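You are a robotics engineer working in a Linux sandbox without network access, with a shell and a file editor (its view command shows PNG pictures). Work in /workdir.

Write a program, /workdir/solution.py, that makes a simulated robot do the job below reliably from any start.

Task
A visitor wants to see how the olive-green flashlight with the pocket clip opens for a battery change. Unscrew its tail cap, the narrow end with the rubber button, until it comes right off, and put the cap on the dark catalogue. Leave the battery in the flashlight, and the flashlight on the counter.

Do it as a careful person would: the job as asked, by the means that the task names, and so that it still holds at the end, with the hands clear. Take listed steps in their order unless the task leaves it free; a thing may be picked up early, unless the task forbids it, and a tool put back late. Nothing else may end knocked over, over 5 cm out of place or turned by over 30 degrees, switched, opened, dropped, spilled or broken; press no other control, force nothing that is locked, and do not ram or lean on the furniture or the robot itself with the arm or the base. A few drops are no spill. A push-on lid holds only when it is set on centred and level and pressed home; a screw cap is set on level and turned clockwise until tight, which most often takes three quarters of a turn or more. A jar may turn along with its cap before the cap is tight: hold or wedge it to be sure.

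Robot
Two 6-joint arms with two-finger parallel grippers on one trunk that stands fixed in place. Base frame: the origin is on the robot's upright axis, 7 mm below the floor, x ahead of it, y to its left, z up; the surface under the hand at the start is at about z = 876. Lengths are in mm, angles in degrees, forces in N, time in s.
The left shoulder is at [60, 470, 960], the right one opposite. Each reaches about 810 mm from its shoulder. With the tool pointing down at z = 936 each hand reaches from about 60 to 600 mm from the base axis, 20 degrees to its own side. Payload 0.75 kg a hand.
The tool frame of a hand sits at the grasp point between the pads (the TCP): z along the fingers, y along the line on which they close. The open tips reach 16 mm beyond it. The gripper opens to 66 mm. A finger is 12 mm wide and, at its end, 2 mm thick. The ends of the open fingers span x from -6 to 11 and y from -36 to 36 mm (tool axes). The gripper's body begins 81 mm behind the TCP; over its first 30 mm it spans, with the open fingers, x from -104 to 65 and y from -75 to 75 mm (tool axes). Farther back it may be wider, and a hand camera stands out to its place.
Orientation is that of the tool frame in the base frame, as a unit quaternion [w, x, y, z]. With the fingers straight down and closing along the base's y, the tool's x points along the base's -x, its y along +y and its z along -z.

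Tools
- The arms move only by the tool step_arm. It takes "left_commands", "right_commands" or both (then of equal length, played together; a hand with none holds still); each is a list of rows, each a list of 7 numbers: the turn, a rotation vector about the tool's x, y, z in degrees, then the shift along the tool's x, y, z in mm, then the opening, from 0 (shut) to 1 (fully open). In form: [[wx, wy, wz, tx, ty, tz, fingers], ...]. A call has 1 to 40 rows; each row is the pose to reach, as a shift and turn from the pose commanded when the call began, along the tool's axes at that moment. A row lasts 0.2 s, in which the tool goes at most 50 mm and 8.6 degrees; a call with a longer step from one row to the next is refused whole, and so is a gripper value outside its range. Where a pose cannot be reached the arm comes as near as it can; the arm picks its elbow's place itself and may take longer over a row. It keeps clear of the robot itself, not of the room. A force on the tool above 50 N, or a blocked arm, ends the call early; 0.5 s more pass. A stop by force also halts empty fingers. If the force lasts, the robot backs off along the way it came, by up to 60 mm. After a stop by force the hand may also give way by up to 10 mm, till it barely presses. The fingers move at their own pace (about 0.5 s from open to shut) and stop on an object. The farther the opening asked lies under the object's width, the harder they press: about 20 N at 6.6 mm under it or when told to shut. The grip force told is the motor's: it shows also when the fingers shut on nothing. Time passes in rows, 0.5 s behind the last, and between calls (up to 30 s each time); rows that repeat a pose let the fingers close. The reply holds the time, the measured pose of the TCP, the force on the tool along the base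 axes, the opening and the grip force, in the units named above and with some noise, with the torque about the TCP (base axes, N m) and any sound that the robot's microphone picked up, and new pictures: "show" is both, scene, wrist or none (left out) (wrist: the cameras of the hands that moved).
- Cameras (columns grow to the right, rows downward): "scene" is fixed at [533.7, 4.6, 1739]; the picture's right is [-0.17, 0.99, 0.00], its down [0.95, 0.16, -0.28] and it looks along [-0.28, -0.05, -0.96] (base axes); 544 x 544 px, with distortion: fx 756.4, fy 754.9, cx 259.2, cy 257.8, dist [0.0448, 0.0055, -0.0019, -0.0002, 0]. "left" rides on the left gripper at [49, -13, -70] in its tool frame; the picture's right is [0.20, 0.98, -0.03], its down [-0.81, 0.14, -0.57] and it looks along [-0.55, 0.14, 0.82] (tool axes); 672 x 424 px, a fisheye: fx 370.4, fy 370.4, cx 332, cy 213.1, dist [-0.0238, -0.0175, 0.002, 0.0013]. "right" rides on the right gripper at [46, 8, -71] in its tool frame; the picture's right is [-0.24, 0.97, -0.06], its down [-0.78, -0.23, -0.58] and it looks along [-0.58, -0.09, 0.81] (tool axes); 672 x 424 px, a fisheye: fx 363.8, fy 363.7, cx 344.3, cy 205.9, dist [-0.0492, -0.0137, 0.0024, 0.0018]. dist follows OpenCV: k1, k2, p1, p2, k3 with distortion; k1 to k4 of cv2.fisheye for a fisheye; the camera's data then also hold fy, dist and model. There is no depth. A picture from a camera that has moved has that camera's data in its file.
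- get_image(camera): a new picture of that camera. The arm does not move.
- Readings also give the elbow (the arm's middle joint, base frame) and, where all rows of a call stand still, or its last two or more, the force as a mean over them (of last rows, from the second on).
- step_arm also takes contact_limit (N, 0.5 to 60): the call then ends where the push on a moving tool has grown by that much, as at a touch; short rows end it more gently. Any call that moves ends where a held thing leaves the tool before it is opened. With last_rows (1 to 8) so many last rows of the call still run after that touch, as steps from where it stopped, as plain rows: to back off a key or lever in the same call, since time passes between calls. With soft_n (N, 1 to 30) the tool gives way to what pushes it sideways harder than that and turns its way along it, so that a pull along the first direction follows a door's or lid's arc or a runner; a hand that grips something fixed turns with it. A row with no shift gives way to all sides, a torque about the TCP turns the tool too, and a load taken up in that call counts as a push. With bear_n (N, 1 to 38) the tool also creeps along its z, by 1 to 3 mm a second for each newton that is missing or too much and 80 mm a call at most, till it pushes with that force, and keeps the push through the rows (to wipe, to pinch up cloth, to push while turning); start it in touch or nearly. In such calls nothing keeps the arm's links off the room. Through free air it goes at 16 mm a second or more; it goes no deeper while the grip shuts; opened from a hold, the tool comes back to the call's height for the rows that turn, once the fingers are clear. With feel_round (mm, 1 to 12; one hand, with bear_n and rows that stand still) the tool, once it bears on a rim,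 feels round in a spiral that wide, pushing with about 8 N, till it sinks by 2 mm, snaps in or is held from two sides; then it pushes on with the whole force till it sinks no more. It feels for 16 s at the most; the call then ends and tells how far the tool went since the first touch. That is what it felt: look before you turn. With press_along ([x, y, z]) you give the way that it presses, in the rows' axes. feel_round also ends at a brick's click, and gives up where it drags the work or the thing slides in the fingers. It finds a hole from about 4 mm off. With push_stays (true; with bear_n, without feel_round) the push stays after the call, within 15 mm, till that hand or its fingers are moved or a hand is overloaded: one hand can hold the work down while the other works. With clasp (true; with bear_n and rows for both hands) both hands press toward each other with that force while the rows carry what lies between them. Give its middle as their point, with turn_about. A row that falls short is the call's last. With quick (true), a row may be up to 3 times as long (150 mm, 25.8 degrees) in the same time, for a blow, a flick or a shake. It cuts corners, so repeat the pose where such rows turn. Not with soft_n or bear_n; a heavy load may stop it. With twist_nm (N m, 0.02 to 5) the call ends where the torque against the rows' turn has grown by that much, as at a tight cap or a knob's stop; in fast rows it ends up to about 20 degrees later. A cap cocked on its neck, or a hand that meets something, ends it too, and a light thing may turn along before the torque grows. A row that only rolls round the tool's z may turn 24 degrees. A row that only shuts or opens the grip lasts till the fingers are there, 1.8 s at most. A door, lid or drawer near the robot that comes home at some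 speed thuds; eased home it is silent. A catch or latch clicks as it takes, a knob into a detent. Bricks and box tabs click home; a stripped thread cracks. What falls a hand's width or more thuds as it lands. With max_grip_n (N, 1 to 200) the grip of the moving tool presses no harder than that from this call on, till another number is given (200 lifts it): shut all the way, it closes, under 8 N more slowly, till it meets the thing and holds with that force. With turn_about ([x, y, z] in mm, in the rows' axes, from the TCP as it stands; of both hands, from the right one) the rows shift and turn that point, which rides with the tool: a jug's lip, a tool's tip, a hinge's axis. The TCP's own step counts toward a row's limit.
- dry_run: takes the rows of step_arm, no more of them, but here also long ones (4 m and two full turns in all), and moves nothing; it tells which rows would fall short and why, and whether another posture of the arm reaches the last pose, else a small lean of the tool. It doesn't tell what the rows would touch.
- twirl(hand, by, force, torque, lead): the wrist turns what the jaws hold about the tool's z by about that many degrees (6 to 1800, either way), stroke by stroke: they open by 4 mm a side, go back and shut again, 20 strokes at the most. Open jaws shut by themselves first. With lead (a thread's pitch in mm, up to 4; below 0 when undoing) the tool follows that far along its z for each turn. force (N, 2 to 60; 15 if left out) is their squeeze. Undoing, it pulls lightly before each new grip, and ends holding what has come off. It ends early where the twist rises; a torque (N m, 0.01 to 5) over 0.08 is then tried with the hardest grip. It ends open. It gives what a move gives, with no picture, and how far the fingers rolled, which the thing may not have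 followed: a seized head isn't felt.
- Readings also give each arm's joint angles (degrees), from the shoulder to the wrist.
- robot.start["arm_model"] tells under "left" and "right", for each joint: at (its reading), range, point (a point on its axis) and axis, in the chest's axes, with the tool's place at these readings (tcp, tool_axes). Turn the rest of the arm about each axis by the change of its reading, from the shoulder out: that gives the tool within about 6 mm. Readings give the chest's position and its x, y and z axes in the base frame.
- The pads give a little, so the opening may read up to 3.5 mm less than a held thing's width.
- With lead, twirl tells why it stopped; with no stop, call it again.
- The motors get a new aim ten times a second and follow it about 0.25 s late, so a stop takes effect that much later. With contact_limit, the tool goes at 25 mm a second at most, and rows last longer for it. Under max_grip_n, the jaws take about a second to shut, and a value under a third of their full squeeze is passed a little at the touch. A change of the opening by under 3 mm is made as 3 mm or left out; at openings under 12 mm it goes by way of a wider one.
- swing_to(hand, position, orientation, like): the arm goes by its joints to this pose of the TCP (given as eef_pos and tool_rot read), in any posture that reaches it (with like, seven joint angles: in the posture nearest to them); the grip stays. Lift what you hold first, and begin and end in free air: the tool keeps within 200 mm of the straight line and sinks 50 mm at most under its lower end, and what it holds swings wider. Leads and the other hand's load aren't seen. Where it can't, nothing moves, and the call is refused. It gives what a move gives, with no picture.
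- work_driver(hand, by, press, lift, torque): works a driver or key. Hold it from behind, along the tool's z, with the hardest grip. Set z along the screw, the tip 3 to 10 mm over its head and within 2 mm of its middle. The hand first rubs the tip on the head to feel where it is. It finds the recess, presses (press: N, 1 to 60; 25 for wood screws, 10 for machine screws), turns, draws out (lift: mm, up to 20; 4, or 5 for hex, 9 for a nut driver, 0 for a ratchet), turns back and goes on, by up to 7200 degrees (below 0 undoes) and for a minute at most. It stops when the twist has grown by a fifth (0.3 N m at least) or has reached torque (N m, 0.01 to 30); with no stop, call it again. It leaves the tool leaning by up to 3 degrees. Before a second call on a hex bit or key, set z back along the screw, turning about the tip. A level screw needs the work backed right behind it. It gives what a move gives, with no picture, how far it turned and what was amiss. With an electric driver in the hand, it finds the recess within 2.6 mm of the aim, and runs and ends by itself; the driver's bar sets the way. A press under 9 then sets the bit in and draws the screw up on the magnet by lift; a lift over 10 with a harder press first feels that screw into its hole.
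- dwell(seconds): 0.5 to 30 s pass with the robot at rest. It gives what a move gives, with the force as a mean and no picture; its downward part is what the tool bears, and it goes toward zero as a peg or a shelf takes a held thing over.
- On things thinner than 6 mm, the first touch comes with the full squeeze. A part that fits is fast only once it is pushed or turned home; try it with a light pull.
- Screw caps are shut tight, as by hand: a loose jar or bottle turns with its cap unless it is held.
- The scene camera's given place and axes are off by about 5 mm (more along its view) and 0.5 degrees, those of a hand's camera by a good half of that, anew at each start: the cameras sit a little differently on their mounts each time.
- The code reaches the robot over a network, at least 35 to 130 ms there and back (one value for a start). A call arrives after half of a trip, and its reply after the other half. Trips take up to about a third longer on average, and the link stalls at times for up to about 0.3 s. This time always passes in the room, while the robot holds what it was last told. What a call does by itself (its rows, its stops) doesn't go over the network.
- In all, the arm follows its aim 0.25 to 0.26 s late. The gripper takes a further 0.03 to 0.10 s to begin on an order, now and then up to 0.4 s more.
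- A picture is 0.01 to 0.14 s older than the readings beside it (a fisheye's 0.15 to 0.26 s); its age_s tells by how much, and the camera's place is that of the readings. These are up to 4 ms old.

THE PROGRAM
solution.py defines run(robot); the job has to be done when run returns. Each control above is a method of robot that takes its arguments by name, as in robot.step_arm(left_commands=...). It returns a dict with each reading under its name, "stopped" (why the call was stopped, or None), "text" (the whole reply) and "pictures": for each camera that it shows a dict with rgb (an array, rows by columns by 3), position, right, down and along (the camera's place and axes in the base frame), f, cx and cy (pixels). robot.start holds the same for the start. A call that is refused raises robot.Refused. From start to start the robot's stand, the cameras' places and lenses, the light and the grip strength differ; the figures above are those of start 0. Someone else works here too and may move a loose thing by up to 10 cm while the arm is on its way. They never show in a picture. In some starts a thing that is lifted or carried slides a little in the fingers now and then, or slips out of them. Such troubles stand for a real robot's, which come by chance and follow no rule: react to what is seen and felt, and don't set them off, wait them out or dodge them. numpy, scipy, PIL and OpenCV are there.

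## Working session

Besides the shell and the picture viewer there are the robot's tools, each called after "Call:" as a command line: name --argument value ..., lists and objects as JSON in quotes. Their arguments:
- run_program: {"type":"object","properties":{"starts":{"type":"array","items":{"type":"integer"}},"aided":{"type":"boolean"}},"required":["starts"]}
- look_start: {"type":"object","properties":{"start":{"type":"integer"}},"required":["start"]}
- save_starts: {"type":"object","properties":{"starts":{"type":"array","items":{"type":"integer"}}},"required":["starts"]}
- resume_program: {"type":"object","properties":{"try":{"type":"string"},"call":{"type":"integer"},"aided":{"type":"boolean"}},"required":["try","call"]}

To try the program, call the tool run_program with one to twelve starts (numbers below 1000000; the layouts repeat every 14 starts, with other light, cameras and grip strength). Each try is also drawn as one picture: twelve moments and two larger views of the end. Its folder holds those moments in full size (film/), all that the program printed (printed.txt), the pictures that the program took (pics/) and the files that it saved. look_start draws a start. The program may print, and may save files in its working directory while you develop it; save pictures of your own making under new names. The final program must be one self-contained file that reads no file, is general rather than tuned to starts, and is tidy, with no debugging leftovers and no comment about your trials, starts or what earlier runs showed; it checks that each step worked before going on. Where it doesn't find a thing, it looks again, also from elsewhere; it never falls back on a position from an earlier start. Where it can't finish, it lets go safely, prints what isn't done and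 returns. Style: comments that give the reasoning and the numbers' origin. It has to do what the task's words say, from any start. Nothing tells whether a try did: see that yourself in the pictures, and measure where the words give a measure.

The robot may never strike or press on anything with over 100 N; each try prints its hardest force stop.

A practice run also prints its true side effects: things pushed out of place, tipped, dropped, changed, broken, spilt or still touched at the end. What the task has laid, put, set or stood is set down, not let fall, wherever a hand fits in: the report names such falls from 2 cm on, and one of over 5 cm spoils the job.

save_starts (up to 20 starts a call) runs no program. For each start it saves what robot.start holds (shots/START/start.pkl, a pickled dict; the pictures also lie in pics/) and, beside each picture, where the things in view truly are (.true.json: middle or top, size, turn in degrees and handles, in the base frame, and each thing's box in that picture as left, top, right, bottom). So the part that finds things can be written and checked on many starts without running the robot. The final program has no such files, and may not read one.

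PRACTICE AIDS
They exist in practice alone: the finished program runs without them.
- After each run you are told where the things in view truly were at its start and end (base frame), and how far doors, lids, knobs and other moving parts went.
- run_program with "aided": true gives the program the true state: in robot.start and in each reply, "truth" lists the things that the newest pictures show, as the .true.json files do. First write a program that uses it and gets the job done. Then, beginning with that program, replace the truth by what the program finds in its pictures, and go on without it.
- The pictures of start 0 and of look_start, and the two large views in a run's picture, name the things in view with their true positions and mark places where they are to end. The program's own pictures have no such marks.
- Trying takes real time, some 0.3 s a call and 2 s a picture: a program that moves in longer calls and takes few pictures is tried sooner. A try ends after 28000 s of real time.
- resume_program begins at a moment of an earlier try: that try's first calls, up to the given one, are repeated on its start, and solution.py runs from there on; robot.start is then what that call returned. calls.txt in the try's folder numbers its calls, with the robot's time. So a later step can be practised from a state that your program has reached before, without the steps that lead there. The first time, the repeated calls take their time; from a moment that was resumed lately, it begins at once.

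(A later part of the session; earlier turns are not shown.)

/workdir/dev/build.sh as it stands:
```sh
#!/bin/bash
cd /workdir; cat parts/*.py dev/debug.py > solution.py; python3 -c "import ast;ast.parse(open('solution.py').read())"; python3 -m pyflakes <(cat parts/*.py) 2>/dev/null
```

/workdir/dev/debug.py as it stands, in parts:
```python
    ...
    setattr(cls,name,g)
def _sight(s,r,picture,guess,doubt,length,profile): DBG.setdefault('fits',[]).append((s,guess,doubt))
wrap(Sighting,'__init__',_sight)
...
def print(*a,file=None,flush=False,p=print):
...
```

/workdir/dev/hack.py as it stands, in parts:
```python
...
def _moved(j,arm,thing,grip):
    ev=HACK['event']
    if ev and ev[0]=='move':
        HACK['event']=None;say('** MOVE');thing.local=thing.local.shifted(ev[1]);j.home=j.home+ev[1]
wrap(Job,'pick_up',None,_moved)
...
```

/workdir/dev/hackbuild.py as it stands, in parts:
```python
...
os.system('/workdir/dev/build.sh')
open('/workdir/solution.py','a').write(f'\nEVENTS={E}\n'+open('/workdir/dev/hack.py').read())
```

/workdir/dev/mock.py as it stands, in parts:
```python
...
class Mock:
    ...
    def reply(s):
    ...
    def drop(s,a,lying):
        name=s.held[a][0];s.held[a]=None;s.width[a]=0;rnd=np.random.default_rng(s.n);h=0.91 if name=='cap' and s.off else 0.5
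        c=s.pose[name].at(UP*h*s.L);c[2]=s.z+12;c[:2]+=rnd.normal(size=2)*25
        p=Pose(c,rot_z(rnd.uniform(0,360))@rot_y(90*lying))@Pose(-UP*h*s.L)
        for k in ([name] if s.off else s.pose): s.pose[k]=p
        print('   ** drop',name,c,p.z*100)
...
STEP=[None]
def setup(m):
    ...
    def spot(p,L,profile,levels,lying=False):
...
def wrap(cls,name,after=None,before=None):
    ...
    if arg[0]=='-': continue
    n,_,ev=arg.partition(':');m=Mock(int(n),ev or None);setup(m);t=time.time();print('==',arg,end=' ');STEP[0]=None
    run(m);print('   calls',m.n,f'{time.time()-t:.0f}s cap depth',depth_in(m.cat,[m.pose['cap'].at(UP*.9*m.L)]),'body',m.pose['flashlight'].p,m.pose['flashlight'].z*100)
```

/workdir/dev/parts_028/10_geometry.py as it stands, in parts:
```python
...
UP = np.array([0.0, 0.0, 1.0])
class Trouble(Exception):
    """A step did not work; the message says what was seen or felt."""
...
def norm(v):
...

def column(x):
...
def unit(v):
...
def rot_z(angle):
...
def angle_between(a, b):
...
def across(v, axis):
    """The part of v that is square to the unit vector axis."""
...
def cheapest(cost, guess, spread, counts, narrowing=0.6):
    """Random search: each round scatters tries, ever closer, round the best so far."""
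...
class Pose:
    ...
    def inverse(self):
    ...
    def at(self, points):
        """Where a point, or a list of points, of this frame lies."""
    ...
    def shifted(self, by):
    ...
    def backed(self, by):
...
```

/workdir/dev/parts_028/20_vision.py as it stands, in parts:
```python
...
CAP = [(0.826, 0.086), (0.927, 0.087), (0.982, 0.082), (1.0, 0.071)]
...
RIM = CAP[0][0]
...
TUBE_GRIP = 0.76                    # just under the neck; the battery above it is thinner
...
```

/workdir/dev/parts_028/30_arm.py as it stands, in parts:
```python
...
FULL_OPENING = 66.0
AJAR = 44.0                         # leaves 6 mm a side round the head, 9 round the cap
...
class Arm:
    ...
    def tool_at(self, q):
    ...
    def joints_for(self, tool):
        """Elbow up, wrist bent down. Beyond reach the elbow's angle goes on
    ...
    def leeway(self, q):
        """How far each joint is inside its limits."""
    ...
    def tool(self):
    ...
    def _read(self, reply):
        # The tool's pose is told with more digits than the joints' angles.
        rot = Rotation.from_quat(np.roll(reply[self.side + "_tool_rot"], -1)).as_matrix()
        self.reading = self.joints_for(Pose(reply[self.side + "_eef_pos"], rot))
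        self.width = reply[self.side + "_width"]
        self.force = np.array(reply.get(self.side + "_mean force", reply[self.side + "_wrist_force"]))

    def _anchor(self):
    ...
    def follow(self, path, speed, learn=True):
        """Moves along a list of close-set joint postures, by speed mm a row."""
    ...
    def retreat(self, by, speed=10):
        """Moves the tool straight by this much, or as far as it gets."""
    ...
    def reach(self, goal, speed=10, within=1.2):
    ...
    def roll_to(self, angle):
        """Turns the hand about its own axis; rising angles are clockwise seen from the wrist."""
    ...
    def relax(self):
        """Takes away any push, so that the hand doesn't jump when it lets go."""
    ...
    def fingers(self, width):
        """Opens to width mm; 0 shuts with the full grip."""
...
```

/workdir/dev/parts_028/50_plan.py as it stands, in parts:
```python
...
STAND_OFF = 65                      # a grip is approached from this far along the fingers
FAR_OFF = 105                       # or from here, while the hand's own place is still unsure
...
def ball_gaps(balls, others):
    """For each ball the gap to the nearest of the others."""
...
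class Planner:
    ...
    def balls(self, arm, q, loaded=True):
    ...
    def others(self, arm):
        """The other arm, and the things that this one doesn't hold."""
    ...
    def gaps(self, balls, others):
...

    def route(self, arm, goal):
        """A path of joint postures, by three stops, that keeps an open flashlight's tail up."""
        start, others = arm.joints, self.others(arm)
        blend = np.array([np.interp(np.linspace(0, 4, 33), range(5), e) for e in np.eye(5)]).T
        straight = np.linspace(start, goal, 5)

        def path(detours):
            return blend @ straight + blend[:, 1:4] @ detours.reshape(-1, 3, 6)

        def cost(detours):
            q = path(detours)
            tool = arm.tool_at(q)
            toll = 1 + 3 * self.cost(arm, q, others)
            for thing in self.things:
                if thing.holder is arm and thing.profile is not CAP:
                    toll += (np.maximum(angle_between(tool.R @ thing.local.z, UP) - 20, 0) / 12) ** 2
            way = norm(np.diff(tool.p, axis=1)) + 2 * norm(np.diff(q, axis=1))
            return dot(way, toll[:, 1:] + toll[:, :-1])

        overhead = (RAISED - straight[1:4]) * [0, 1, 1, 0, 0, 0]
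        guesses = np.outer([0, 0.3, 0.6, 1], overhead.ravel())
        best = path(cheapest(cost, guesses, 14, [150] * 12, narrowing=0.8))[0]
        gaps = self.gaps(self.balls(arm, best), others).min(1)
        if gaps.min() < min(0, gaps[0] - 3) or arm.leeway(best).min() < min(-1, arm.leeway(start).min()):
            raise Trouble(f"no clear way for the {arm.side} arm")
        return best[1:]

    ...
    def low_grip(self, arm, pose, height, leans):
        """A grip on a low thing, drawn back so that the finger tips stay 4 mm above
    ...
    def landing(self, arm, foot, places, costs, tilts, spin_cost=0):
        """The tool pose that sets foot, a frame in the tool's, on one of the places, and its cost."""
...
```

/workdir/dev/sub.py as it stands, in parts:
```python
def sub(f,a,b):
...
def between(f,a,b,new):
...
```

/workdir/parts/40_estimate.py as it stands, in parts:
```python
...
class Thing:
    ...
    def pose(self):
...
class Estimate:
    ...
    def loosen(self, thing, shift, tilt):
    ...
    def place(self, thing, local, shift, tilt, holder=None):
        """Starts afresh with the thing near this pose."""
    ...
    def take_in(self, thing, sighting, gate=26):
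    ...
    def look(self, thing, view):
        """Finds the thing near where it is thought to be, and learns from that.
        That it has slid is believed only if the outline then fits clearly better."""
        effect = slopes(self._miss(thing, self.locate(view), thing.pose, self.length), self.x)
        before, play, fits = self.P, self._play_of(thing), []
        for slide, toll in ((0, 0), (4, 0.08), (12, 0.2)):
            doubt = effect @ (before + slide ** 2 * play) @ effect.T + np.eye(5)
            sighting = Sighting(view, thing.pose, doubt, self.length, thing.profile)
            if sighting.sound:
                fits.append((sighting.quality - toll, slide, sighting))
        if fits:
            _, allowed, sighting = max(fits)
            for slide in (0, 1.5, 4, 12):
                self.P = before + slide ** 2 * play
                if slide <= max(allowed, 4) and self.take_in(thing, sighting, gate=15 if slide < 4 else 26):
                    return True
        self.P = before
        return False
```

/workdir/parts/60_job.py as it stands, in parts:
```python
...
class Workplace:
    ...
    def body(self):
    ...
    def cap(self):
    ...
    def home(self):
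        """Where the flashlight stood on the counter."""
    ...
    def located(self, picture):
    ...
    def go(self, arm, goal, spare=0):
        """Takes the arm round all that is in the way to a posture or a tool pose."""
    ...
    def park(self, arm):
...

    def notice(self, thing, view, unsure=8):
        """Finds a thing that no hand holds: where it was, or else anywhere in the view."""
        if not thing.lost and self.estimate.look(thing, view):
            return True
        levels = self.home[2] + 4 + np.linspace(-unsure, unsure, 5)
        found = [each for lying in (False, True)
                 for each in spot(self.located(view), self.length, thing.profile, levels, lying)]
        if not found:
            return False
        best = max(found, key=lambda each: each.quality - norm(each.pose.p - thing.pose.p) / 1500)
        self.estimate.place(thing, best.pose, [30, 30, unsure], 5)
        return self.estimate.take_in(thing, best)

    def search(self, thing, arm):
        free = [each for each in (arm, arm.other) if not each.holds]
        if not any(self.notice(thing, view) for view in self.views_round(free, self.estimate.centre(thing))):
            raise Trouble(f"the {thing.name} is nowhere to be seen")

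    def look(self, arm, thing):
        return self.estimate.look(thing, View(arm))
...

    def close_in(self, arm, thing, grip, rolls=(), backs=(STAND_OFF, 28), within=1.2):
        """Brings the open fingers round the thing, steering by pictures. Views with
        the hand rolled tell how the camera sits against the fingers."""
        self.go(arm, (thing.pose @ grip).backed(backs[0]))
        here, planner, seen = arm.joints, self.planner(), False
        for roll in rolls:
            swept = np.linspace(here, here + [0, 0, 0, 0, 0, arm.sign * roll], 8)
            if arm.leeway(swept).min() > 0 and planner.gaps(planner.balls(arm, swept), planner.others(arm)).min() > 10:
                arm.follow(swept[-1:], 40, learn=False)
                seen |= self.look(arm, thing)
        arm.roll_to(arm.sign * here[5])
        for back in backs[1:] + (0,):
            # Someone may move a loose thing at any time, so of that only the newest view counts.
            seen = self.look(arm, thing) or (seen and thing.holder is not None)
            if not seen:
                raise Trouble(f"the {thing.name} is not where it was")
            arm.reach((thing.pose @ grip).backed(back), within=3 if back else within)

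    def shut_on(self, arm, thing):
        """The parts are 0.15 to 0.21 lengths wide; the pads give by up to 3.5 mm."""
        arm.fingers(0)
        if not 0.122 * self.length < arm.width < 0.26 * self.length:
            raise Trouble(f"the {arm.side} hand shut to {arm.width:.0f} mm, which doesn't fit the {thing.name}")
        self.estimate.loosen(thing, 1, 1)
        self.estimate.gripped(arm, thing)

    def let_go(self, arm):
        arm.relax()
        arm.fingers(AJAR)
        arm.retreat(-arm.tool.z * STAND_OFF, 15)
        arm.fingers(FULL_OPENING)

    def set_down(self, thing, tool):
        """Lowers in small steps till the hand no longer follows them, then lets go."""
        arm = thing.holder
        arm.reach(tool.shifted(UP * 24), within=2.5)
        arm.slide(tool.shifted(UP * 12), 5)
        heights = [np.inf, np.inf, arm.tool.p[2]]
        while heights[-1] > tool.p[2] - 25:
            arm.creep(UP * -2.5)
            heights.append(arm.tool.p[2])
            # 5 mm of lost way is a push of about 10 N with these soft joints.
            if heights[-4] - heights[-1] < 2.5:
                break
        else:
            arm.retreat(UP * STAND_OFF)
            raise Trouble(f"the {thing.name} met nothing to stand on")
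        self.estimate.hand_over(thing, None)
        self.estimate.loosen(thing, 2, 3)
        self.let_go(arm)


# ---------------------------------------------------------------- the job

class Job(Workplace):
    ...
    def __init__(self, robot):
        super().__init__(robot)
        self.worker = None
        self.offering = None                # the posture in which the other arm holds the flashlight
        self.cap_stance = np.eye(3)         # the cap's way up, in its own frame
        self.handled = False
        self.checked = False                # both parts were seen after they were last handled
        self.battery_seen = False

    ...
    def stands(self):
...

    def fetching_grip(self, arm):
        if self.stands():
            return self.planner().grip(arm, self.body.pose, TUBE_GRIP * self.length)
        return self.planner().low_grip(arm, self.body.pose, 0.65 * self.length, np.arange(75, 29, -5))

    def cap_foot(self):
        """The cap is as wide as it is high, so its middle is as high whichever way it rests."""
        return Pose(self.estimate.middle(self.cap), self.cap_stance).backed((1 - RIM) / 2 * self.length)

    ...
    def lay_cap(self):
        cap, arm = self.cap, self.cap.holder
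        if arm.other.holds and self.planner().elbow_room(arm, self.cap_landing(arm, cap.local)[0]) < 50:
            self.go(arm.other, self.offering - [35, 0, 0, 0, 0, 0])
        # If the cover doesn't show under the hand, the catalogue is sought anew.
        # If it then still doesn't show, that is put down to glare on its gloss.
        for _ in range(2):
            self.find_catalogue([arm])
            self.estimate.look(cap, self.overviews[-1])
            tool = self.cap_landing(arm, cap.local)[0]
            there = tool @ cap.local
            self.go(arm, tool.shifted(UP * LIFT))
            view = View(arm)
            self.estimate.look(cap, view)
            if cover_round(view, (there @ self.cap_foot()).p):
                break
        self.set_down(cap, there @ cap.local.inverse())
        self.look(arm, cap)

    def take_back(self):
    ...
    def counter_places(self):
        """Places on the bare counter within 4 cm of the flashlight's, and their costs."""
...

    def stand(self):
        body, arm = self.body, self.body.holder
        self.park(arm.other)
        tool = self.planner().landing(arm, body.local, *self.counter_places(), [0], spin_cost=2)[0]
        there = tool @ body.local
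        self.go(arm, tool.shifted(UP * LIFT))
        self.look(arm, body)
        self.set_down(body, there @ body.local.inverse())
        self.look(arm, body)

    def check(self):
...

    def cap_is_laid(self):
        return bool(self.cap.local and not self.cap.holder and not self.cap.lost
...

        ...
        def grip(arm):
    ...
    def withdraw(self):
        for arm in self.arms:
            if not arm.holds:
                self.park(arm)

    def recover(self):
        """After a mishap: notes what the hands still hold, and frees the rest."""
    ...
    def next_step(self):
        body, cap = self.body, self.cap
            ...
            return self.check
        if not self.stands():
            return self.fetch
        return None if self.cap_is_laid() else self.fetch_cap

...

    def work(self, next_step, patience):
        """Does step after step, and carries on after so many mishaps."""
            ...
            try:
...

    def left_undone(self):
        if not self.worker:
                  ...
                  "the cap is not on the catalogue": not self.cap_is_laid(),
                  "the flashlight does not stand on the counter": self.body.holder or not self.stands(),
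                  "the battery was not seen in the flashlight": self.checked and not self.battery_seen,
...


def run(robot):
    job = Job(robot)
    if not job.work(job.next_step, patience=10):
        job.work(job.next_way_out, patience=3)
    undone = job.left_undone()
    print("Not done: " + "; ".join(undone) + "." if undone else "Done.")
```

```bash
cd /workdir && cat > /tmp/ed.py <<'EOF'
exec(open('/workdir/dev/sub.py').read())
J='parts/60_job.py'
sub('parts/40_estimate.py','''            for slide in (0, 1.5, 4, 12):
                self.P = before + slide ** 2 * play
                if slide <= max(allowed, 4) and self.take_in(thing, sighting, gate=15 if slide < 4 else 26):
''','''            # In the fingers a thing slides a little; on the counter it stays or is moved by centimetres.
            for slide in (0, 1.5, 4, max(allowed, 4)) if thing.holder else (0, 30):
                self.P = before + slide ** 2 * play
                if self.take_in(thing, sighting, gate=15 if slide < 4 else 26):
''')
between(J,'    def notice(self','    def search(self','''    def notice(self, thing, view, unsure=8):
        """Finds a thing that no hand holds: where it was, or else anywhere in the view."""
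        if not thing.lost and self.estimate.look(thing, view):
            return True
        levels = self.home[2] + 4 + np.linspace(-unsure, unsure, 5)
        found = [each for lying in (False, True)
                 for each in spot(self.located(view), self.length, thing.profile, levels, lying)]
        if thing is self.cap:
            # Any short piece of the flashlight looks much like the cap.
            axis = self.body.pose.at(column(np.linspace(0, RIM * self.length, 12)) * UP)
            found = [each for each in found if each.support > 0.5 and norm(
                across(axis - view.pose.p, unit(each.pose.at(each.middle) - view.pose.p))).min() > 20]
        if not found:
            return False
        best = max(found, key=lambda each: each.quality - norm(each.pose.p - thing.pose.p) / 1500)
        self.estimate.place(thing, best.pose, [30, 30, unsure], 5)
        return self.estimate.take_in(thing, best)

''')
between(J,'    def close_in(self','    def shut_on(self','''    def close_in(self, arm, thing, grip, rolls=(), backs=(STAND_OFF, 28), within=1.2):
        """Brings the open fingers round the thing, steering by pictures. Views with
        the hand rolled tell how the camera sits against the fingers."""
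        def steer(back, within):
            # Someone may move a loose thing at any time, so of that only the newest view counts.
            seen.append(self.look(arm, thing))
            if not any(seen if thing.holder else seen[-1:]):
                raise Trouble(f"the {thing.name} is not where it was")
            arm.reach((thing.pose @ grip).backed(back), within=within)

        seen = []
        self.go(arm, (thing.pose @ grip).backed(backs[0] if thing.holder else FAR_OFF))
        if not thing.holder:
            steer(backs[0], 5)
            steer(backs[0], 5)
        here, planner = arm.joints, self.planner()
        for roll in rolls:
            swept = np.linspace(here, here + [0, 0, 0, 0, 0, arm.sign * roll], 8)
            if arm.leeway(swept).min() > 0 and planner.gaps(planner.balls(arm, swept), planner.others(arm)).min() > 10:
                arm.follow(swept[-1:], 40, learn=False)
                seen.append(self.look(arm, thing))
        arm.roll_to(arm.sign * here[5])
        for back in backs[1:]:
            steer(back, 3)
        steer(0, within)

''')
sub(J,'''        arm.relax()
        arm.fingers(AJAR)
        arm.retreat(''','''        arm.relax()
        arm.fingers(max(AJAR, arm.opening * FULL_OPENING))
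        arm.retreat(''')
between(J,'    def work(self','    def left_undone','''    def work(self, next_step, most):
        """Does step after step, so many at the most, and carries on after a mishap."""
        for _ in range(most):
            try:
                if self.upset:
                    self.recover()
                    self.upset = False
                step = next_step()
                if not step:
                    self.withdraw()
                    return True
                step()
            except Trouble as trouble:
                print(f"Mishap: {trouble}.")
                self.upset = True
        return False

''')
sub(J,'''            if not arm.holds:
                self.park(arm)
''','''            if self.worker and not arm.holds:
                self.park(arm)
''')
sub(J,'''        self.handled = False
''','''        self.handled = False                # a hand has had the flashlight
        self.upset = False                  # the last step ended in a mishap
''')
sub(J,'''    if not job.work(job.next_step, patience=10):
        job.work(job.next_way_out, patience=3)
''','''    # The job takes nine steps when nothing goes wrong, and emptying the hands four.
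    if not job.work(job.next_step, most=24):
        job.work(job.next_way_out, most=7)
''')
sub(J,'''    def fetching_grip(self, arm):
        if self.stands():
            return self.planner().grip(arm, self.body.pose, TUBE_GRIP * self.length)
        return self.planner().low_grip(arm, self.body.pose, 0.65 * self.length, np.arange(75, 29, -5))
''','''    def fetching_grip(self, arm):
        """A fallen flashlight can be stood again only by a hand that leans toward its tail.
        While the cap is on any lean will do, for the flashlight changes hands before that."""
        if self.stands():
            return self.planner().grip(arm, self.body.pose, TUBE_GRIP * self.length)
        leans = np.r_[75, 30:75 if self.cap.local else 140:5]
        return self.planner().low_grip(arm, self.body.pose, 0.65 * self.length, leans)
''')
sub(J,'''    def cap_is_laid(self):''','''    def body_is_back(self):
        """The task lets nothing end more than 5 cm out of place."""
        return not self.body.holder and self.stands() and norm((self.body.pose.p - self.home)[:2]) < 50

    def cap_is_laid(self):''')
sub(J,'''        if not self.stands():
            return self.fetch
''','''        if not self.body_is_back():
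            return self.fetch
''')
sub(J,'''"the flashlight does not stand on the counter": self.body.holder or not self.stands(),''','''"the flashlight does not stand in its place": not self.body_is_back(),''')
sub('dev/hack.py',"j.home=j.home+ev[1]","j.estimate.home.local=j.estimate.home.local.shifted(ev[1])")
sub('dev/mock.py',"rnd=np.random.default_rng(s.n)","rnd=np.random.default_rng(s.seed)")
sub('dev/mock.py',"rot_z(rnd.uniform(0,360))","rot_z(s.seed)")
sub('dev/mock.py',"n,_,ev=arg.partition(':');m=Mock(int(n),ev or None);","n,ev,seed=(arg.split(':')+['',''])[:3];m=Mock(int(n),ev or None);m.seed=int(seed or 0);")
EOF
python3 /tmp/ed.py && dev/build.sh; OMP_NUM_THREADS=1 python3 dev/mock.py 0 2 3 2:fetch:0 2:fetch:90 2:fetch:180 2:fetch:270 2>&1 | cut -c1-700
```

```text
== 0 FETCH PASS_ON [meet [396 -102 1006] tilt 21] UNSCREW [land r 1.2 lean 0] LAY_CAP [land r 1.2 lean 0] [land r 1.2 lean 0] TAKE_BACK STAND [land r 0.2 lean 20] CHECK Done.
   calls 111 14s cap depth [66] body [489 -45 882] [0 0 100]
== 2 FETCH PASS_ON [meet [284 141 1082] tilt 31] UNSCREW [land l 1.4 lean 0] LAY_CAP [land l 1.4 lean 0] [land l 1.2 lean 0] TAKE_BACK STAND [land l 0.4 lean 0] CHECK Done.
   calls 108 11s cap depth [70] body [118 836 971] [0 0 100]
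== 3 FETCH PASS_ON [meet [351 76 1104] tilt 34] UNSCREW [land l 189.1 lean 24] LAY_CAP [land l 41.7 lean 50] [land l 31.4 lean 50] TAKE_BACK STAND [land l 1.4 lean 45] CHECK Done.
   calls 123 15s cap depth [68] body [594 117 992] [0 0 100]
== 2:fetch:0 FETCH    ** drop flashlight [121 833 976] [100 0 0]
Mishap: the left hand shut to 0 mm, which doesn't fit the flashlight.
RECOVER FETCH PASS_ON [meet [386 76 1113] tilt 35] UNSCREW [land l 1.4 lean 0] LAY_CAP [land l 1.4 lean 0] [land l 1.2 lean 0] TAKE_BACK STAND [land l 0.3 lean 0] CHECK Done.
   calls 126 13s cap depth [74] body [118 834 969] [0 0 100]
== 2:fetch:90 FETCH    ** drop flashlight [163 824 976] [0 100 0]
Mishap: the left hand shut to 0 mm, which doesn't fit the flashlight.
RECOVER FETCH [grip l 11.6 lean 100 back 11] [grip l 11.6 lean 100 back 11] PASS_ON [meet [372 -1 1152] tilt 44] UNSCREW [land l 1.4 lean 0] LAY_CAP [land l 1.5 lean 0] [land l 1.2 lean 0] TAKE_BACK STAND [land l 0.4 lean 0] CHECK Done.
   calls 128 13s cap depth [74] body [117 834 970] [0 0 100]
== 2:fetch:180 FETCH    ** drop flashlight [129 818 976] [-100 0 0]
Mishap: the left hand shut to 0 mm, which doesn't fit the flashlight.
RECOVER FETCH [grip l 9.0 lean 105 back 11] [grip l 9.0 lean 105 back 11] PASS_ON [meet [457 55 1144] tilt 47] UNSCREW [land l 1.4 lean 0] LAY_CAP [land l 1.5 lean 0] [land l 1.2 lean 0] TAKE_BACK STAND [land l 0.4 lean 0] CHECK Done.
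   calls 127 13s cap depth [74] body [118 834 968] [0 0 100]
== 2:fetch:270 FETCH    ** drop flashlight [113 880 976] [0 -100 0]
Mishap: the left hand shut to 0 mm, which doesn't fit the flashlight.
RECOVER FETCH [grip l 9.7 lean 80 back 11] [grip l 9.7 lean 80 back 11] PASS_ON [meet [335 70 1098] tilt 33] UNSCREW [land l 1.4 lean 0] LAY_CAP [land l 1.4 lean 0] [land l 1.2 lean 0] TAKE_BACK STAND [land l 0.4 lean 0] CHECK Done.
   calls 125 15s cap depth [74] body [118 834 970] [0 0 100]
```

```bash
cd /workdir && grep -H ' landing' runs/02[4-7]*/dbg.txt | awk '{print}' | grep -vE 'cost [0-5]\.' | grep -v 'lean 24' | cut -c1-150 | awk -F'[][]' '{split($2,a," "); if (a[1]>60) print}' | head -30; OMP_NUM_THREADS=1 python3 dev/mock.py 3:fetch:0 3:fetch:90 3:fetch:180 3:fetch:300 0:fetch:30 0:fetch:120 0:fetch:210 1:fetch:0 1:fetch:180 2>&1 | cut -c1-400 | uniq -c | head -80
```

```text
runs/024_start3/dbg.txt:[116 230s]  landing l [527 -81 1006] cost 51.9 lean 60
runs/024_start3/dbg.txt:[119 241s]  landing l [575 -35 1005] cost 52.0 lean 59
runs/025_start1011/dbg.txt:[112 228s]  landing l [539 -27 1013] cost 43.1 lean 50
runs/025_start1011/dbg.txt:[118 248s]  landing l [498 -94 1013] cost 25.9 lean 55
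runs/026_start2005/dbg.txt:[125 252s]  landing l [544 -55 1018] cost 37.3 lean 60
runs/026_start2005/dbg.txt:[128 262s]  landing l [562 -33 1017] cost 74.8 lean 60
runs/027_start16/dbg.txt:[150 289s]  landing r [335 835 993] cost 4707.1 lean 12
runs/027_start16/dbg.txt:[186 341s]  landing r [243 696 992] cost 2535.4 lean 25
      1 == 3:fetch:0 FETCH    ** drop flashlight [601 113 1000] [100 0 0]
      1 Mishap: the left hand shut to 0 mm, which doesn't fit the flashlight.
      1 RECOVER FETCH [grip l 31.4 lean 130 back 10] [grip l 31.4 lean 130 back 10] PASS_ON [meet [442 12 1175] tilt 58] UNSCREW [land l 177.6 lean 24] LAY_CAP [land l 38.4 lean 50] [land l 31.1 lean 50] TAKE_BACK STAND [land l 1.1 lean 45] CHECK Done.
      1    calls 139 16s cap depth [68] body [595 117 993] [0 0 100]
      1 == 3:fetch:90 FETCH    ** drop flashlight [643 104 1000] [0 100 0]
      1 Mishap: the left hand shut to 0 mm, which doesn't fit the flashlight.
      1 RECOVER FETCH Mishap: the left hand shut to 0 mm, which doesn't fit the flashlight.
     21 RECOVER FETCH <gap 15> Mishap: the left hand shut to 0 mm, which doesn't fit the flashlight.
      1 RECOVER Not done: the cap is still on; the cap is not on the catalogue; the flashlight does not stand in its place.
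      1    calls 359 45s cap depth [-174] body [643 29 1000] [0 100 0]
      1 == 3:fetch:180 FETCH    ** drop flashlight [609 98 1000] [-100 0 0]
      1 Mishap: the left hand shut to 0 mm, which doesn't fit the flashlight.
      1 RECOVER FETCH PASS_ON [meet [279 41 1107] tilt 34] UNSCREW [land l 82.0 lean 24] LAY_CAP [land l 31.5 lean 50] [land l 31.4 lean 50] TAKE_BACK STAND [land l 1.6 lean 45] CHECK Done.
      1    calls 141 16s cap depth [68] body [595 117 991] [0 0 100]
      1 == 3:fetch:300 FETCH    ** drop flashlight [591 92 1000] [50 -87 0]
      1 Mishap: the left hand shut to 0 mm, which doesn't fit the flashlight.
      1 RECOVER FETCH [grip l 24.7 lean 130 back 7] [grip l 24.7 lean 130 back 7] <gap 11> PASS_ON [meet [441 10 1183] tilt 58] UNSCREW [land l 181.0 lean 24] LAY_CAP [land l 37.9 lean 50] [land l 31.2 lean 50] TAKE_BACK STAND [land l 1.1 lean 45] CHECK Done.
      1    calls 140 16s cap depth [68] body [595 117 993] [0 0 100]
      1 == 0:fetch:30 FETCH    ** drop flashlight [529 -25 888] [87 50 0]
      1 Mishap: the right hand shut to 0 mm, which doesn't fit the flashlight.
      1 RECOVER FETCH [grip r 6.6 lean 115 back 10] [grip r 6.6 lean 115 back 10] PASS_ON [meet [416 32 1085] tilt 43] UNSCREW [land r 1.2 lean 0] LAY_CAP [land r 1.3 lean 0] [land r 1.2 lean 0] TAKE_BACK STAND [land r 0.3 lean 20] CHECK Done.
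      1    calls 124 14s cap depth [66] body [489 -45 883] [0 0 100]
      1 == 0:fetch:120 FETCH    ** drop flashlight [474 -21 888] [-50 87 0]
      1 Mishap: the right hand shut to 0 mm, which doesn't fit the flashlight.
      1 RECOVER FETCH [grip l 27.5 lean 75 back 10] [grip r 14.3 lean 105 back 13] [grip r 14.3 lean 105 back 13] PASS_ON [meet [398 27 1067] tilt 35] UNSCREW [land r 1.2 lean 0] LAY_CAP [land r 1.2 lean 0] [land r 1.3 lean 0] TAKE_BACK STAND [land r 0.3 lean 20] CHECK Done.
      1    calls 122 13s cap depth [66] body [488 -45 881] [0 0 100]
      1 == 0:fetch:210 FETCH    ** drop flashlight [464 -58 888] [-87 -50 0]
      1 Mishap: the right hand shut to 0 mm, which doesn't fit the flashlight.
     22 RECOVER FETCH [grip r 10.4 lean 90 back 9] [grip r 10.4 lean 90 back 9] Mishap: no clear way for the right arm.
      1 RECOVER Not done: the cap is still on; the cap is not on the catalogue; the flashlight does not stand in its place.
      1    calls 205 42s cap depth [-70] body [521 -25 888] [-87 -50 0]
      1 == 1:fetch:0 FETCH    ** drop flashlight [581 27 879] [100 0 0]
      1 Mishap: the right hand shut to 0 mm, which doesn't fit the flashlight.
      1 RECOVER FETCH [grip l 37.4 lean 135 back 8] [grip l 37.4 lean 135 back 8] [grip l 37.4 lean 135 back 8] PASS_ON [meet [423 -59 1162] tilt 53] UNSCREW [land l 198.8 lean 24] LAY_CAP [land l 37.2 lean 55] [land l 37.1 lean 55] TAKE_BACK STAND [land l 1.7 lean 35] CHECK Done.
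      1    calls 135 15s cap depth [42] body [576 32 872] [0 0 100]
      1 == 1:fetch:180 FETCH    ** drop flashlight [589 12 879] [-100 0 0]
      1 Mishap: the right hand shut to 0 mm, which doesn't fit the flashlight.
      1 RECOVER FETCH PASS_ON [meet [428 101 1000] tilt 22] UNSCREW [land l 205.5 lean 24] LAY_CAP [land l 98.8 lean 55] Mishap: no clear way for the right arm.
     18 RECOVER LAY_CAP [land l 98.8 lean 55] Mishap: no clear way for the right arm.
      1 RECOVER <gap 10> TAKE_BACK <gap 14> STAND [land l 1.7 lean 35] Not done: the cap is not on the catalogue.
      1    calls 168 31s cap depth [-54] body [572 35 872] [1 -1 100]
```

```bash
cd /workdir && for d in runs/02[4-6]* runs/027*; do awk -v d=$d '/ LAY_CAP/{f=1;w=""} / TAKE_BACK/{f=0} f&&/ landing/{w=$4} f&&/ go /{ if ($4!=w && w!="") print d, $0}' $d/dbg.txt; done; sed -n '/ UNSCREW/,/ TAKE_BACK/p' runs/026_start2005/dbg.txt | grep -vE 'creep' | tail -42 | cut -c1-170; ls dev; grep -n "close_in(self" -A32 parts/60_job.py
```

```text
runs/024_start1 [108 228s]  go l [656 202 1033] q [10 48 39 59 71 -84]
runs/024_start10 [97 217s]  go l [685 243 984] q [6 50 47 65 64 -93]
runs/024_start3 [117 236s]  go r [601 -202 1113] q [15 30 50 40 69 -64]
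runs/025_start1001 [101 218s]  go l [658 221 999] q [8 49 46 63 70 -89]
runs/025_start1004 [101 223s]  go l [673 243 987] q [5 54 39 64 73 -93]
runs/025_start1005 [99 217s]  go l [675 203 1024] q [10 51 36 58 68 -83]
runs/025_start1008 [105 218s]  go l [668 196 1014] q [10 49 43 61 65 -86]
runs/025_start1009 [97 219s]  go l [670 216 1003] q [9 48 46 62 65 -88]
runs/025_start1011 [113 234s]  go r [654 -193 1119] q [16 37 41 37 60 -66]
runs/026_start2002 [97 206s]  go l [654 177 1038] q [13 49 38 58 68 -79]
runs/026_start2003 [103 230s]  go l [668 211 1010] q [9 52 38 61 70 -86]
runs/026_start2005 [126 258s]  go r [617 -186 1125] q [17 31 48 36 63 -62]
runs/026_start2009 [100 221s]  go l [659 203 1012] q [9 51 40 62 71 -88]
runs/026_start2014 [107 223s]  go l [682 182 1044] q [14 45 44 55 55 -83]
runs/027_start15 [99 225s]  go l [669 220 1004] q [7 55 34 62 74 -87]
runs/027_start16 [187 343s]  go l [303 679 1131] q [-33 -16 95 -12 86 88]
runs/027_start16 [190 350s]  go l [287 754 1057] q [-55 -4 96 6 81 -46]
runs/027_start28 [98 214s]  go l [713 185 1028] q [13 50 41 58 47 -83]
runs/027_start35 [104 218s]  go l [641 204 1014] q [9 49 41 62 76 -86]
[65 115s]  go l [297 171 1282] q [48 -6 59 6 92 -145]
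[67 122s]   see#12 l fla ok0 0.88/0.89 inn [-3 -3 2 0 1] L 146.4 tilt 34 err [-4 5 1] 34
[69 127s]   see#13 l fla ok0 0.81/0.77 inn [-1 1 1 0 0] L 146.4 tilt 34 err [-4 5 1] 34
[71 131s]   see#14 l fla ok0 0.84/0.93 inn [0 1 1 0 0] L 146.5 tilt 34 err [-3 5 1] 34
[72 134s]   settle l [-0.5 -1 2.8] q [50 -5 64 4 86 -144]
[73 134s]   see#15 l fla ok0 0.90/0.86 inn [0 1 1 0 0] L 146.5 tilt 34 err [-3 5 1] 34
[77 140s]   settle l [-0.8 0.5 0.2] q [51 -4 68 4 82 -144]
[78 142s]   fingers l 0 -> 25.3 F [4.2 -4.4 0.8]
[83 157s]   fingers l 44 -> 44.4 F [3 -4 6.4]
[85 165s]   see#16 l fla ok0 0.88/0.86 inn [1 0 1 -1 0] L 146.5 tilt 34 err [-3 4 0] 35
[90 172s]   settle l [-0.3 -1 -1] q [50 -4 68 4 81 -145]
[91 174s]   fingers l 0 -> 25.2 F [-6.2 7 -3.6]
[96 189s]   fingers l 44 -> 44.0 F [4.7 -7.3 8.5]
[98 197s]   see#17 l fla ok0 0.89/0.81 inn [-1 1 1 -1 -1] L 146.5 tilt 34 err [-5 4 1] 35
[102 203s]   settle l [0.3 -0.7 -0.9] q [50 -4 68 5 82 -145]
[103 205s]   fingers l 0 -> 25.2 F [2.1 -0.4 9.4]
[105 215s]  landing l [511 -7 1018] cost 153.3 lean 24
[108 220s]   fingers l 44 -> 44.0 F [-0.8 0.3 -1.9]
[110 224s]   fingers l 66 -> 66.0 F [-9.2 8.3 -18.4]
[110 224s]  grip l cost 57.7 lean 60 az 45
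[111 233s]  go l [339 197 1233] q [14 -2 90 80 94 -119]
[113 234s]   see#18 l fla ok0 0.74/0.71 inn [3 2 -2 0 0] L 146.6 tilt 34 err [-4 5 0] 35
[114 237s]   settle l [-2.6 0.3 0.5] q [20 -2 92 80 88 -120]
[115 237s]   see#19 l fla ok0 0.89/0.74 inn [0 1 1 0 0] L 146.6 tilt 34 err [-4 5 0] 35
[120 244s]   settle l [-0.5 -0.2 -0.6] q [25 -1 92 80 83 -119]
[121 246s]   fingers l 0 -> 24.7 F [-2.1 0.4 2.3]
[125 252s]   see#20 l fla NO0 0.00/0.40 inn [-1 0 2 0 1] L 146.6 tilt 34 err [-4 5 0] 34
[125 252s] LAY_CAP
[125 252s]  landing l [544 -55 1018] cost 37.3 lean 60
[126 258s]  go r [617 -186 1125] q [17 31 48 36 63 -62]
[127 262s]  go l [484 29 1131] q [46 29 43 1 68 -129]
[128 262s]   see#21 l cap ok0 0.95/0.95 inn [-1 1 1 -1 0] L 146.7 tilt 88 err [-4 2 -3] 89
[128 262s]  landing l [562 -33 1017] cost 74.8 lean 60
[129 269s]  go l [560 -35 1056] q [41 41 47 25 36 -28]
[130 269s]   see#22 l cap ok0 0.90/0.71 inn [0 0 0 0 -1] L 146.7 tilt 1 err [-4 2 -5] 0
[130 269s]   cover_round True 31 [561.2 -32.7 1000.8]
[130 269s] SET_DOWN
[131 272s]   settle l [-1.7 -0.5 -1] q [41 42 49 26 33 -30]
[145 287s]   fingers l 44 -> 44.5 F [-15.4 11.9 -2.4]
[147 290s]   fingers l 66 -> 65.5 F [17.7 -12.9 -0.5]
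[148 290s]   see#23 l cap ok0 0.90/0.94 inn [-1 0 0 2 3] L 146.7 tilt 2 err [-4 3 -4] 0
[148 290s] TAKE_BACK
build.sh
cat
cat_data.py
debug.py
e1.py
e10.py
e2.py
e3.py
e4.py
e5.py
e6.py
e7.py
e8.py
e9.py
fits.pkl
good1.py
good2.py
hack.py
hackbuild.py
m0.png
m1.png
m2.png
mock.py
mont.py
ol.py
olive.py
parts_028
rect.py
rect2.py
replay.py
show.py
showlog.py
sights.py
steps.sh
sub.py
sum.sh
t_cat.py
t_cat2.py
t_col.py
t_err.py
t_find.py
t_fit.py
t_glare.py
t_move.py
t_prof.py
t_replay.py
t_slide.py
v.py
verify.py
worlds.pkl
xlib.py
130:    def close_in(self, arm, thing, grip, rolls=(), backs=(STAND_OFF, 28), within=1.2):
131-        """Brings the open fingers round the thing, steering by pictures. Views with
132-        the hand rolled tell how the camera sits against the fingers."""
133-        def steer(back, within):
134-            # Someone may move a loose thing at any time, so of that only the newest view counts.
135-            seen.append(self.look(arm, thing))
136-            if not any(seen if thing.holder else seen[-1:]):
137-                raise Trouble(f"the {thing.name} is not where it was")
138-            arm.reach((thing.pose @ grip).backed(back), within=within)
139-
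140-        seen = []
141-        self.go(arm, (thing.pose @ grip).backed(backs[0] if thing.holder else FAR_OFF))
142-        if not thing.holder:
143-            steer(backs[0], 5)
144-            steer(backs[0], 5)
145-        here, planner = arm.joints, self.planner()
146-        for roll in rolls:
147-            swept = np.linspace(here, here + [0, 0, 0, 0, 0, arm.sign * roll], 8)
148-            if arm.leeway(swept).min() > 0 and planner.gaps(planner.balls(arm, swept), planner.others(arm)).min() > 10:
149-                arm.follow(swept[-1:], 40, learn=False)
150-                seen.append(self.look(arm, thing))
151-        arm.roll_to(arm.sign * here[5])
152-        for back in backs[1:]:
153-            steer(back, 3)
154-        steer(0, within)
155-
156-    def shut_on(self, arm, thing):
157-        """The parts are 0.15 to 0.21 lengths wide; the pads give by up to 3.5 mm."""
158-        arm.fingers(0)
159-        if not 0.122 * self.length < arm.width < 0.26 * self.length:
160-            raise Trouble(f"the {arm.side} hand shut to {arm.width:.0f} mm, which doesn't fit the {thing.name}")
161-        self.estimate.loosen(thing, 1, 1)
162-        self.estimate.gripped(arm, thing)
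```

```bash
cd /workdir && cat > /tmp/ed.py <<'EOF'
exec(open('/workdir/dev/sub.py').read())
J='parts/60_job.py';P='parts/50_plan.py'
sub(J,'''        self.go(arm, (thing.pose @ grip).backed(backs[0] if thing.holder else FAR_OFF))
        if not thing.holder:
            steer(backs[0], 5)
            steer(backs[0], 5)
''','''        self.go(arm, (thing.pose @ grip).backed(backs[0]))
        if not thing.holder:
            steer(backs[0], 5)
''')
sub(P,'''            toll = 1 + 3 * self.cost(arm, q, others)
            for thing in self.things:
                if thing.holder is arm and thing.profile is not CAP:
                    toll += (np.maximum(angle_between(tool.R @ thing.local.z, UP) - 20, 0) / 12) ** 2
''','''            toll = 1 + 3 * self.cost(arm, q, others) + self.tipping(arm, tool)
''')
sub(P,'''    def route(self, arm, goal):
        """A path of joint postures, by three stops, that keeps an open flashlight's tail up."""
''','''    def tipping(self, arm, tool):
        """A cost for not carrying the flashlight tail up, for its battery could slide out."""
        return sum((np.maximum(angle_between(tool.R @ thing.local.z, UP) - 20, 0) / 12) ** 2
                   for thing in self.things if thing.holder is arm and thing.profile is not CAP)

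    def posture_near(self, arm, wanted):
        """The posture wanted, changed as far as is needed to keep clear of things."""
        others = self.others(arm)

        def cost(q):
            return 3 * self.cost(arm, q, others) + self.tipping(arm, arm.tool_at(q)) + (norm(q - wanted) / 15) ** 2

        return cheapest(cost, wanted, 20, [600] * 6)

    def route(self, arm, goal):
        """A path of joint postures to goal, by three stops."""
''')
sub(J,'''            self.go(arm.other, self.offering - [35, 0, 0, 0, 0, 0])
''','''            self.go(arm.other, self.planner().posture_near(arm.other, self.offering - [35, 0, 0, 0, 0, 0]))
''')
EOF
python3 /tmp/ed.py && dev/build.sh && cat > /tmp/brk.py <<'EOF'
import sys;a=sys.argv[1:];sys.argv=sys.argv[:1];__name__='x'
exec(open('/workdir/dev/mock.py').read())
def _l(p,r,a,*x,**k):
    if STEP[0]=='lay_cap':
        q=a.joints_for(r[0]);b=p.balls(a,q,False)
        print('\n  q',q,'leeway',a.leeway(q),'\n  gaps',p.gaps(b,p.others(a)),'\n  to other',ball_gaps(b,p.others(a)),'ytilt',r[0].R[2,1]*100)
wrap(Planner,'landing',_l)
wrap(Planner,'posture_near',lambda p,r,a,w:print('[near',r-w,a.tool_at(r).p,']'))
for n in a:
    m=Mock(int(n));setup(m);run(m)
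EOF
OMP_NUM_THREADS=1 python3 /tmp/brk.py 3 1 10
```

```text
python3.13: can't open file '/tmp/brk.py': [Errno 2] No such file or directory
```

```bash
cd /workdir && cat > dev/build.sh <<'EOF'
#!/bin/bash
cd /workdir; cat parts/*.py dev/debug.py > solution.py; python3 -c "import ast;ast.parse(open('solution.py').read());print('built')"
EOF
dev/build.sh; grep -c posture_near solution.py; cat > dev/brk.py <<'EOF'
import sys;a_=sys.argv[1:];sys.argv=sys.argv[:1];__name__='x'
exec(open('/workdir/dev/mock.py').read())
def _l(p,r,a,*x,**k):
    if STEP[0]=='lay_cap':
        q=a.joints_for(r[0]);b=p.balls(a,q,False)
        print('\n  q',q,'leeway',a.leeway(q),'\n  gaps',p.gaps(b,p.others(a)),'\n  to other',ball_gaps(b,p.others(a)),'ytilt',r[0].R[2,1]*100)
wrap(Planner,'landing',_l)
wrap(Planner,'posture_near',lambda p,r,a,w:print('[near',r-w,a.tool_at(r).p,']'))
for n in a_:
    m=Mock(int(n));m.seed=0;setup(m);run(m)
EOF
OMP_NUM_THREADS=1 python3 dev/brk.py 3 1 10
```

```text
built
2
FETCH PASS_ON [meet [351 76 1104] tilt 34] UNSCREW [land l 189.1 lean 24] LAY_CAP [land l 41.7 lean 50] 
  q [44 42 47 25 46 -34] leeway [41 24 26 143 34 136] 
  gaps [24 14 19 44 85 112 36 57 55 38 12 52 12 25 39 12 25 39] 
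  to other [24 14 19 44 85 135 36 115 60 38 96 52 138 107 71 180 160 140] ytilt 2.1662737647442e-14
[near [0 -3 -2 6 -3 3] [604 -166 1190] ]
[land l 31.4 lean 50] 
  q [50 43 47 -3 41 4] leeway [35 23 26 165 29 166] 
  gaps [114 113 113 112 111 111 57 57 55 89 12 109 12 25 39 12 25 39] 
  to other [224 284 341 399 457 516 184 186 175 201 226 109 191 186 184 192 187 185] ytilt 2.1662737647442e-14
TAKE_BACK STAND [land l 1.4 lean 45] CHECK Done.
FETCH PASS_ON [meet [419 -69 997] tilt 22] UNSCREW [land r 1.8 lean 0] LAY_CAP [land r 1.7 lean 0] 
  q [35 48 46 0 86 15] leeway [50 18 25 168 37 155] 
  gaps [65 54 60 93 139 191 76 38 60 64 51 95 12 35 61 12 35 61] 
  to other [65 54 60 93 139 191 112 38 60 64 51 95 165 146 128 128 99 66] ytilt 3.251258769125622e-15
[near [0 -2 0 2 0 0] [661 226 1043] ]
[land r 1.5 lean 0] 
  q [36 45 52 0 83 -154] leeway [49 21 31 168 17 16] 
  gaps [117 113 125 152 189 222 90 83 93 121 84 107 12 35 61 12 35 61] 
  to other [318 370 424 479 535 592 313 393 340 329 328 393 368 350 329 425 415 406] ytilt 3.251258769125623e-15
TAKE_BACK STAND [land r 1.2 lean 55] CHECK Done.
FETCH PASS_ON [meet [418 -44 989] tilt 22] UNSCREW [land r 1.7 lean 0] LAY_CAP [land r 1.6 lean 0] 
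  q [37 42 56 0 82 -146] leeway [48 24 35 168 18 24] 
  gaps [59 56 82 125 175 227 28 90 50 63 84 38 12 35 53 12 35 61] 
  to other [59 56 82 125 175 230 28 103 50 63 95 38 114 85 53 151 133 117] ytilt -1.5415811354256568e-15
[near [0 -3 -1 1 1 2] [642 249 1050] ]
[land r 1.2 lean 0] 
  q [39 45 51 0 84 -155] leeway [46 21 30 168 16 15] 
  gaps [185 192 198 204 211 217 90 90 93 145 84 107 12 35 61 12 35 61] 
  to other [319 372 426 482 539 596 316 391 340 329 327 397 372 353 332 426 416 406] ytilt -1.5415811354256568e-15
TAKE_BACK STAND [land r 0.6 lean 45] CHECK Done.
```

```bash
cd /workdir && cat > /tmp/ed.py <<'EOF'
exec(open('/workdir/dev/sub.py').read())
J='parts/60_job.py';P='parts/50_plan.py'
between(J,'    def work(self','    def left_undone','''    def work(self, next_step, most):
        """Does step after step, so many at the most, and tells whether none is left.
        It carries on after a mishap, unless that is the fifth in a row."""
        mishaps = 0
        for _ in range(most):
            try:
                if self.upset:
                    self.recover()
                    self.upset = False
                step = next_step()
                if not step:
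                    self.withdraw()
                    return True
                step()
                mishaps = 0
            except Trouble as trouble:
                print(f"Mishap: {trouble}.")
                self.upset, mishaps = True, mishaps + 1
                if mishaps == 5:
                    break
        return False

''')
sub(J,'''        self.estimate.loosen(thing, 2, 3)
        self.let_go(arm)
''','''        self.estimate.loosen(thing, 2, 3)
        self.let_go(arm)
        if not self.look(arm, thing):
            self.search(thing, arm)
''')
sub(J,'''        """Lowers in small steps till the hand no longer follows them, then lets go."""''',
'''        """Lowers in small steps till the hand no longer follows them, lets go,
        and sees where the thing has come to rest."""''')
sub(J,'''        self.set_down(cap, there @ cap.local.inverse())
        self.look(arm, cap)
''','''        self.set_down(cap, there @ cap.local.inverse())
''')
sub(J,'''        self.set_down(body, there @ body.local.inverse())
        self.look(arm, body)
''','''        self.set_down(body, there @ body.local.inverse())
''')
sub(J,'''    def stand(self):
        body, arm = self.body, self.body.holder
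        self.park(arm.other)
        tool = self.planner().landing(arm, body.local, *self.counter_places(), [0], spin_cost=2)[0]
''','''    def stand(self):
        """Stands the flashlight in its place. Only a grip that can't do so lays it down instead."""
        body, arm = self.body, self.body.holder
        self.park(arm.other)
        tool = self.planner().landing(arm, body.local, *self.counter_places(), (0, -90, 90), spin_cost=2)[0]
''')
sub('parts/30_arm.py','''        self.force = np.array(reply.get(self.side + "_mean force", reply[self.side + "_wrist_force"]))
''','')
sub('dev/debug.py',"def _sight(","wrap(Arm,'_read',lambda a,r,reply:setattr(a,'force',np.array(reply.get(a.side+'_mean force',reply[a.side+'_wrist_force']))))\ndef _sight(")
EOF
python3 /tmp/ed.py; dev/build.sh; OMP_NUM_THREADS=1 python3 dev/mock.py 0 4 5 9 11 12 20 22 0:fetch:210 1:fetch:180 0:lay_cap:30 1:stand:180 2>&1 | cut -c1-300 | uniq -c | head -80
```

```text
built
      1 == 0 FETCH PASS_ON [meet [396 -102 1006] tilt 21] UNSCREW [land r 1.2 lean 0] LAY_CAP [land r 1.2 lean 0] [land r 1.2 lean 0] TAKE_BACK STAND [land r 0.2 lean 20] CHECK Done.
      1    calls 110 12s cap depth [66] body [489 -45 882] [0 0 100]
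      1 == 4 FETCH PASS_ON [meet [316 111 1111] tilt 35] UNSCREW [land l 1.3 lean 0] LAY_CAP [land l 1.3 lean 0] [land l 1.2 lean 0] TAKE_BACK STAND [land l 0.2 lean 10] CHECK Done.
      1    calls 106 10s cap depth [76] body [420 760 999] [0 0 100]
      1 == 5 FETCH PASS_ON [meet [329 -118 1109] tilt 34] UNSCREW [land r 1.6 lean 0] LAY_CAP [land r 1.6 lean 0] [land r 1.2 lean 0] TAKE_BACK STAND [land r 0.4 lean 10] <gap 14> CHECK Done.
      1    calls 111 11s cap depth [75] body [147 -840 994] [0 0 100]
      1 == 9 FETCH PASS_ON [meet [332 -104 1113] tilt 35] UNSCREW [land r 1.4 lean 0] LAY_CAP [land r 1.4 lean 0] [land r 1.3 lean 0] TAKE_BACK STAND [land r 0.2 lean 15] CHECK Done.
      1    calls 105 10s cap depth [80] body [541 -502 1000] [0 0 100]
      1 == 11 FETCH PASS_ON [meet [411 -75 1025] tilt 25] UNSCREW [land r 1.6 lean 0] LAY_CAP [land r 1.6 lean 0] [land r 1.4 lean 0] TAKE_BACK STAND [land r 0.7 lean 50] CHECK Done.
      1    calls 110 11s cap depth [69] body [565 3 906] [-1 0 100]
      1 == 12 FETCH [grip l 6.3 lean 55 back 0] PASS_ON [meet [406 -89 1028] tilt 24] UNSCREW [land r 1.2 lean 0] LAY_CAP [land r 1.2 lean 0] [land r 1.2 lean 0] TAKE_BACK STAND [land r 0.4 lean 30] CHECK Done.
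      1    calls 110 12s cap depth [62] body [545 -66 903] [0 0 100]
      1 == 20 FETCH PASS_ON [meet [313 111 1111] tilt 35] UNSCREW [land l 1.3 lean 0] LAY_CAP [land l 1.2 lean 0] [land l 1.1 lean 0] TAKE_BACK STAND [land l 0.1 lean 15] CHECK Done.
      1    calls 104 11s cap depth [70] body [529 505 1000] [0 0 100]
      1 == 22 FETCH PASS_ON [meet [254 -123 1099] tilt 34] UNSCREW [land r 1.6 lean 0] LAY_CAP [land r 1.6 lean 0] [land r 1.2 lean 0] TAKE_BACK STAND [land r 0.4 lean 5] CHECK Done.
      1    calls 107 9s cap depth [78] body [155 -844 991] [0 0 100]
      1 == 0:fetch:210 FETCH    ** drop flashlight [464 -58 888] [-87 -50 0]
      1 Mishap: the right hand shut to 0 mm, which doesn't fit the flashlight.
      1 RECOVER FETCH [grip r 10.4 lean 90 back 9] [grip r 10.4 lean 90 back 9] PASS_ON [meet [403 -71 1014] tilt 24] UNSCREW [land r 1.2 lean 0] LAY_CAP [land r 1.2 lean 0] [land r 1.2 lean 0] TAKE_BACK STAND [land r 0.4 lean 20] CHECK Done.
      1    calls 121 13s cap depth [66] body [489 -45 883] [0 0 100]
      1 == 1:fetch:180 FETCH    ** drop flashlight [589 12 879] [-100 0 0]
      1 Mishap: the right hand shut to 0 mm, which doesn't fit the flashlight.
      1 RECOVER FETCH PASS_ON [meet [428 101 1000] tilt 22] UNSCREW [land l 205.5 lean 24] LAY_CAP [land l 98.8 lean 55] [land l 37.2 lean 55] TAKE_BACK STAND [land l 1.7 lean 35] CHECK Done.
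      1    calls 137 15s cap depth [42] body [574 33 868] [1 -1 100]
      1 == 0:lay_cap:30 FETCH PASS_ON [meet [396 -102 1006] tilt 21] UNSCREW [land r 1.2 lean 0] LAY_CAP [land r 1.2 lean 0]    ** drop flashlight [697 189 888] [87 50 0]
      1 Mishap: the left hand has lost what it held.
      1 RECOVER LAY_CAP [land r 1.2 lean 0] CHECK FETCH Mishap: no clear way for the left arm.
      8 RECOVER CHECK FETCH Mishap: no clear way for the left arm.
      1 RECOVER Not done: the flashlight does not stand in its place.
      1    calls 177 37s cap depth [66] body [640 156 888] [87 50 0]
      1 == 1:stand:180 FETCH PASS_ON [meet [419 -69 997] tilt 22] UNSCREW [land r 1.8 lean 0] LAY_CAP [land r 1.7 lean 0] [land r 1.5 lean 0] TAKE_BACK STAND [land r 1.2 lean 55]    ** drop flashlight [591 12 879] [-100 0 0]
      1 Mishap: the right hand has lost what it held.
      1 RECOVER CHECK FETCH STAND [land l 13.1 lean 65] CHECK Done.
      1    calls 127 16s cap depth [67] body [616 30 873] [0 0 100]
```

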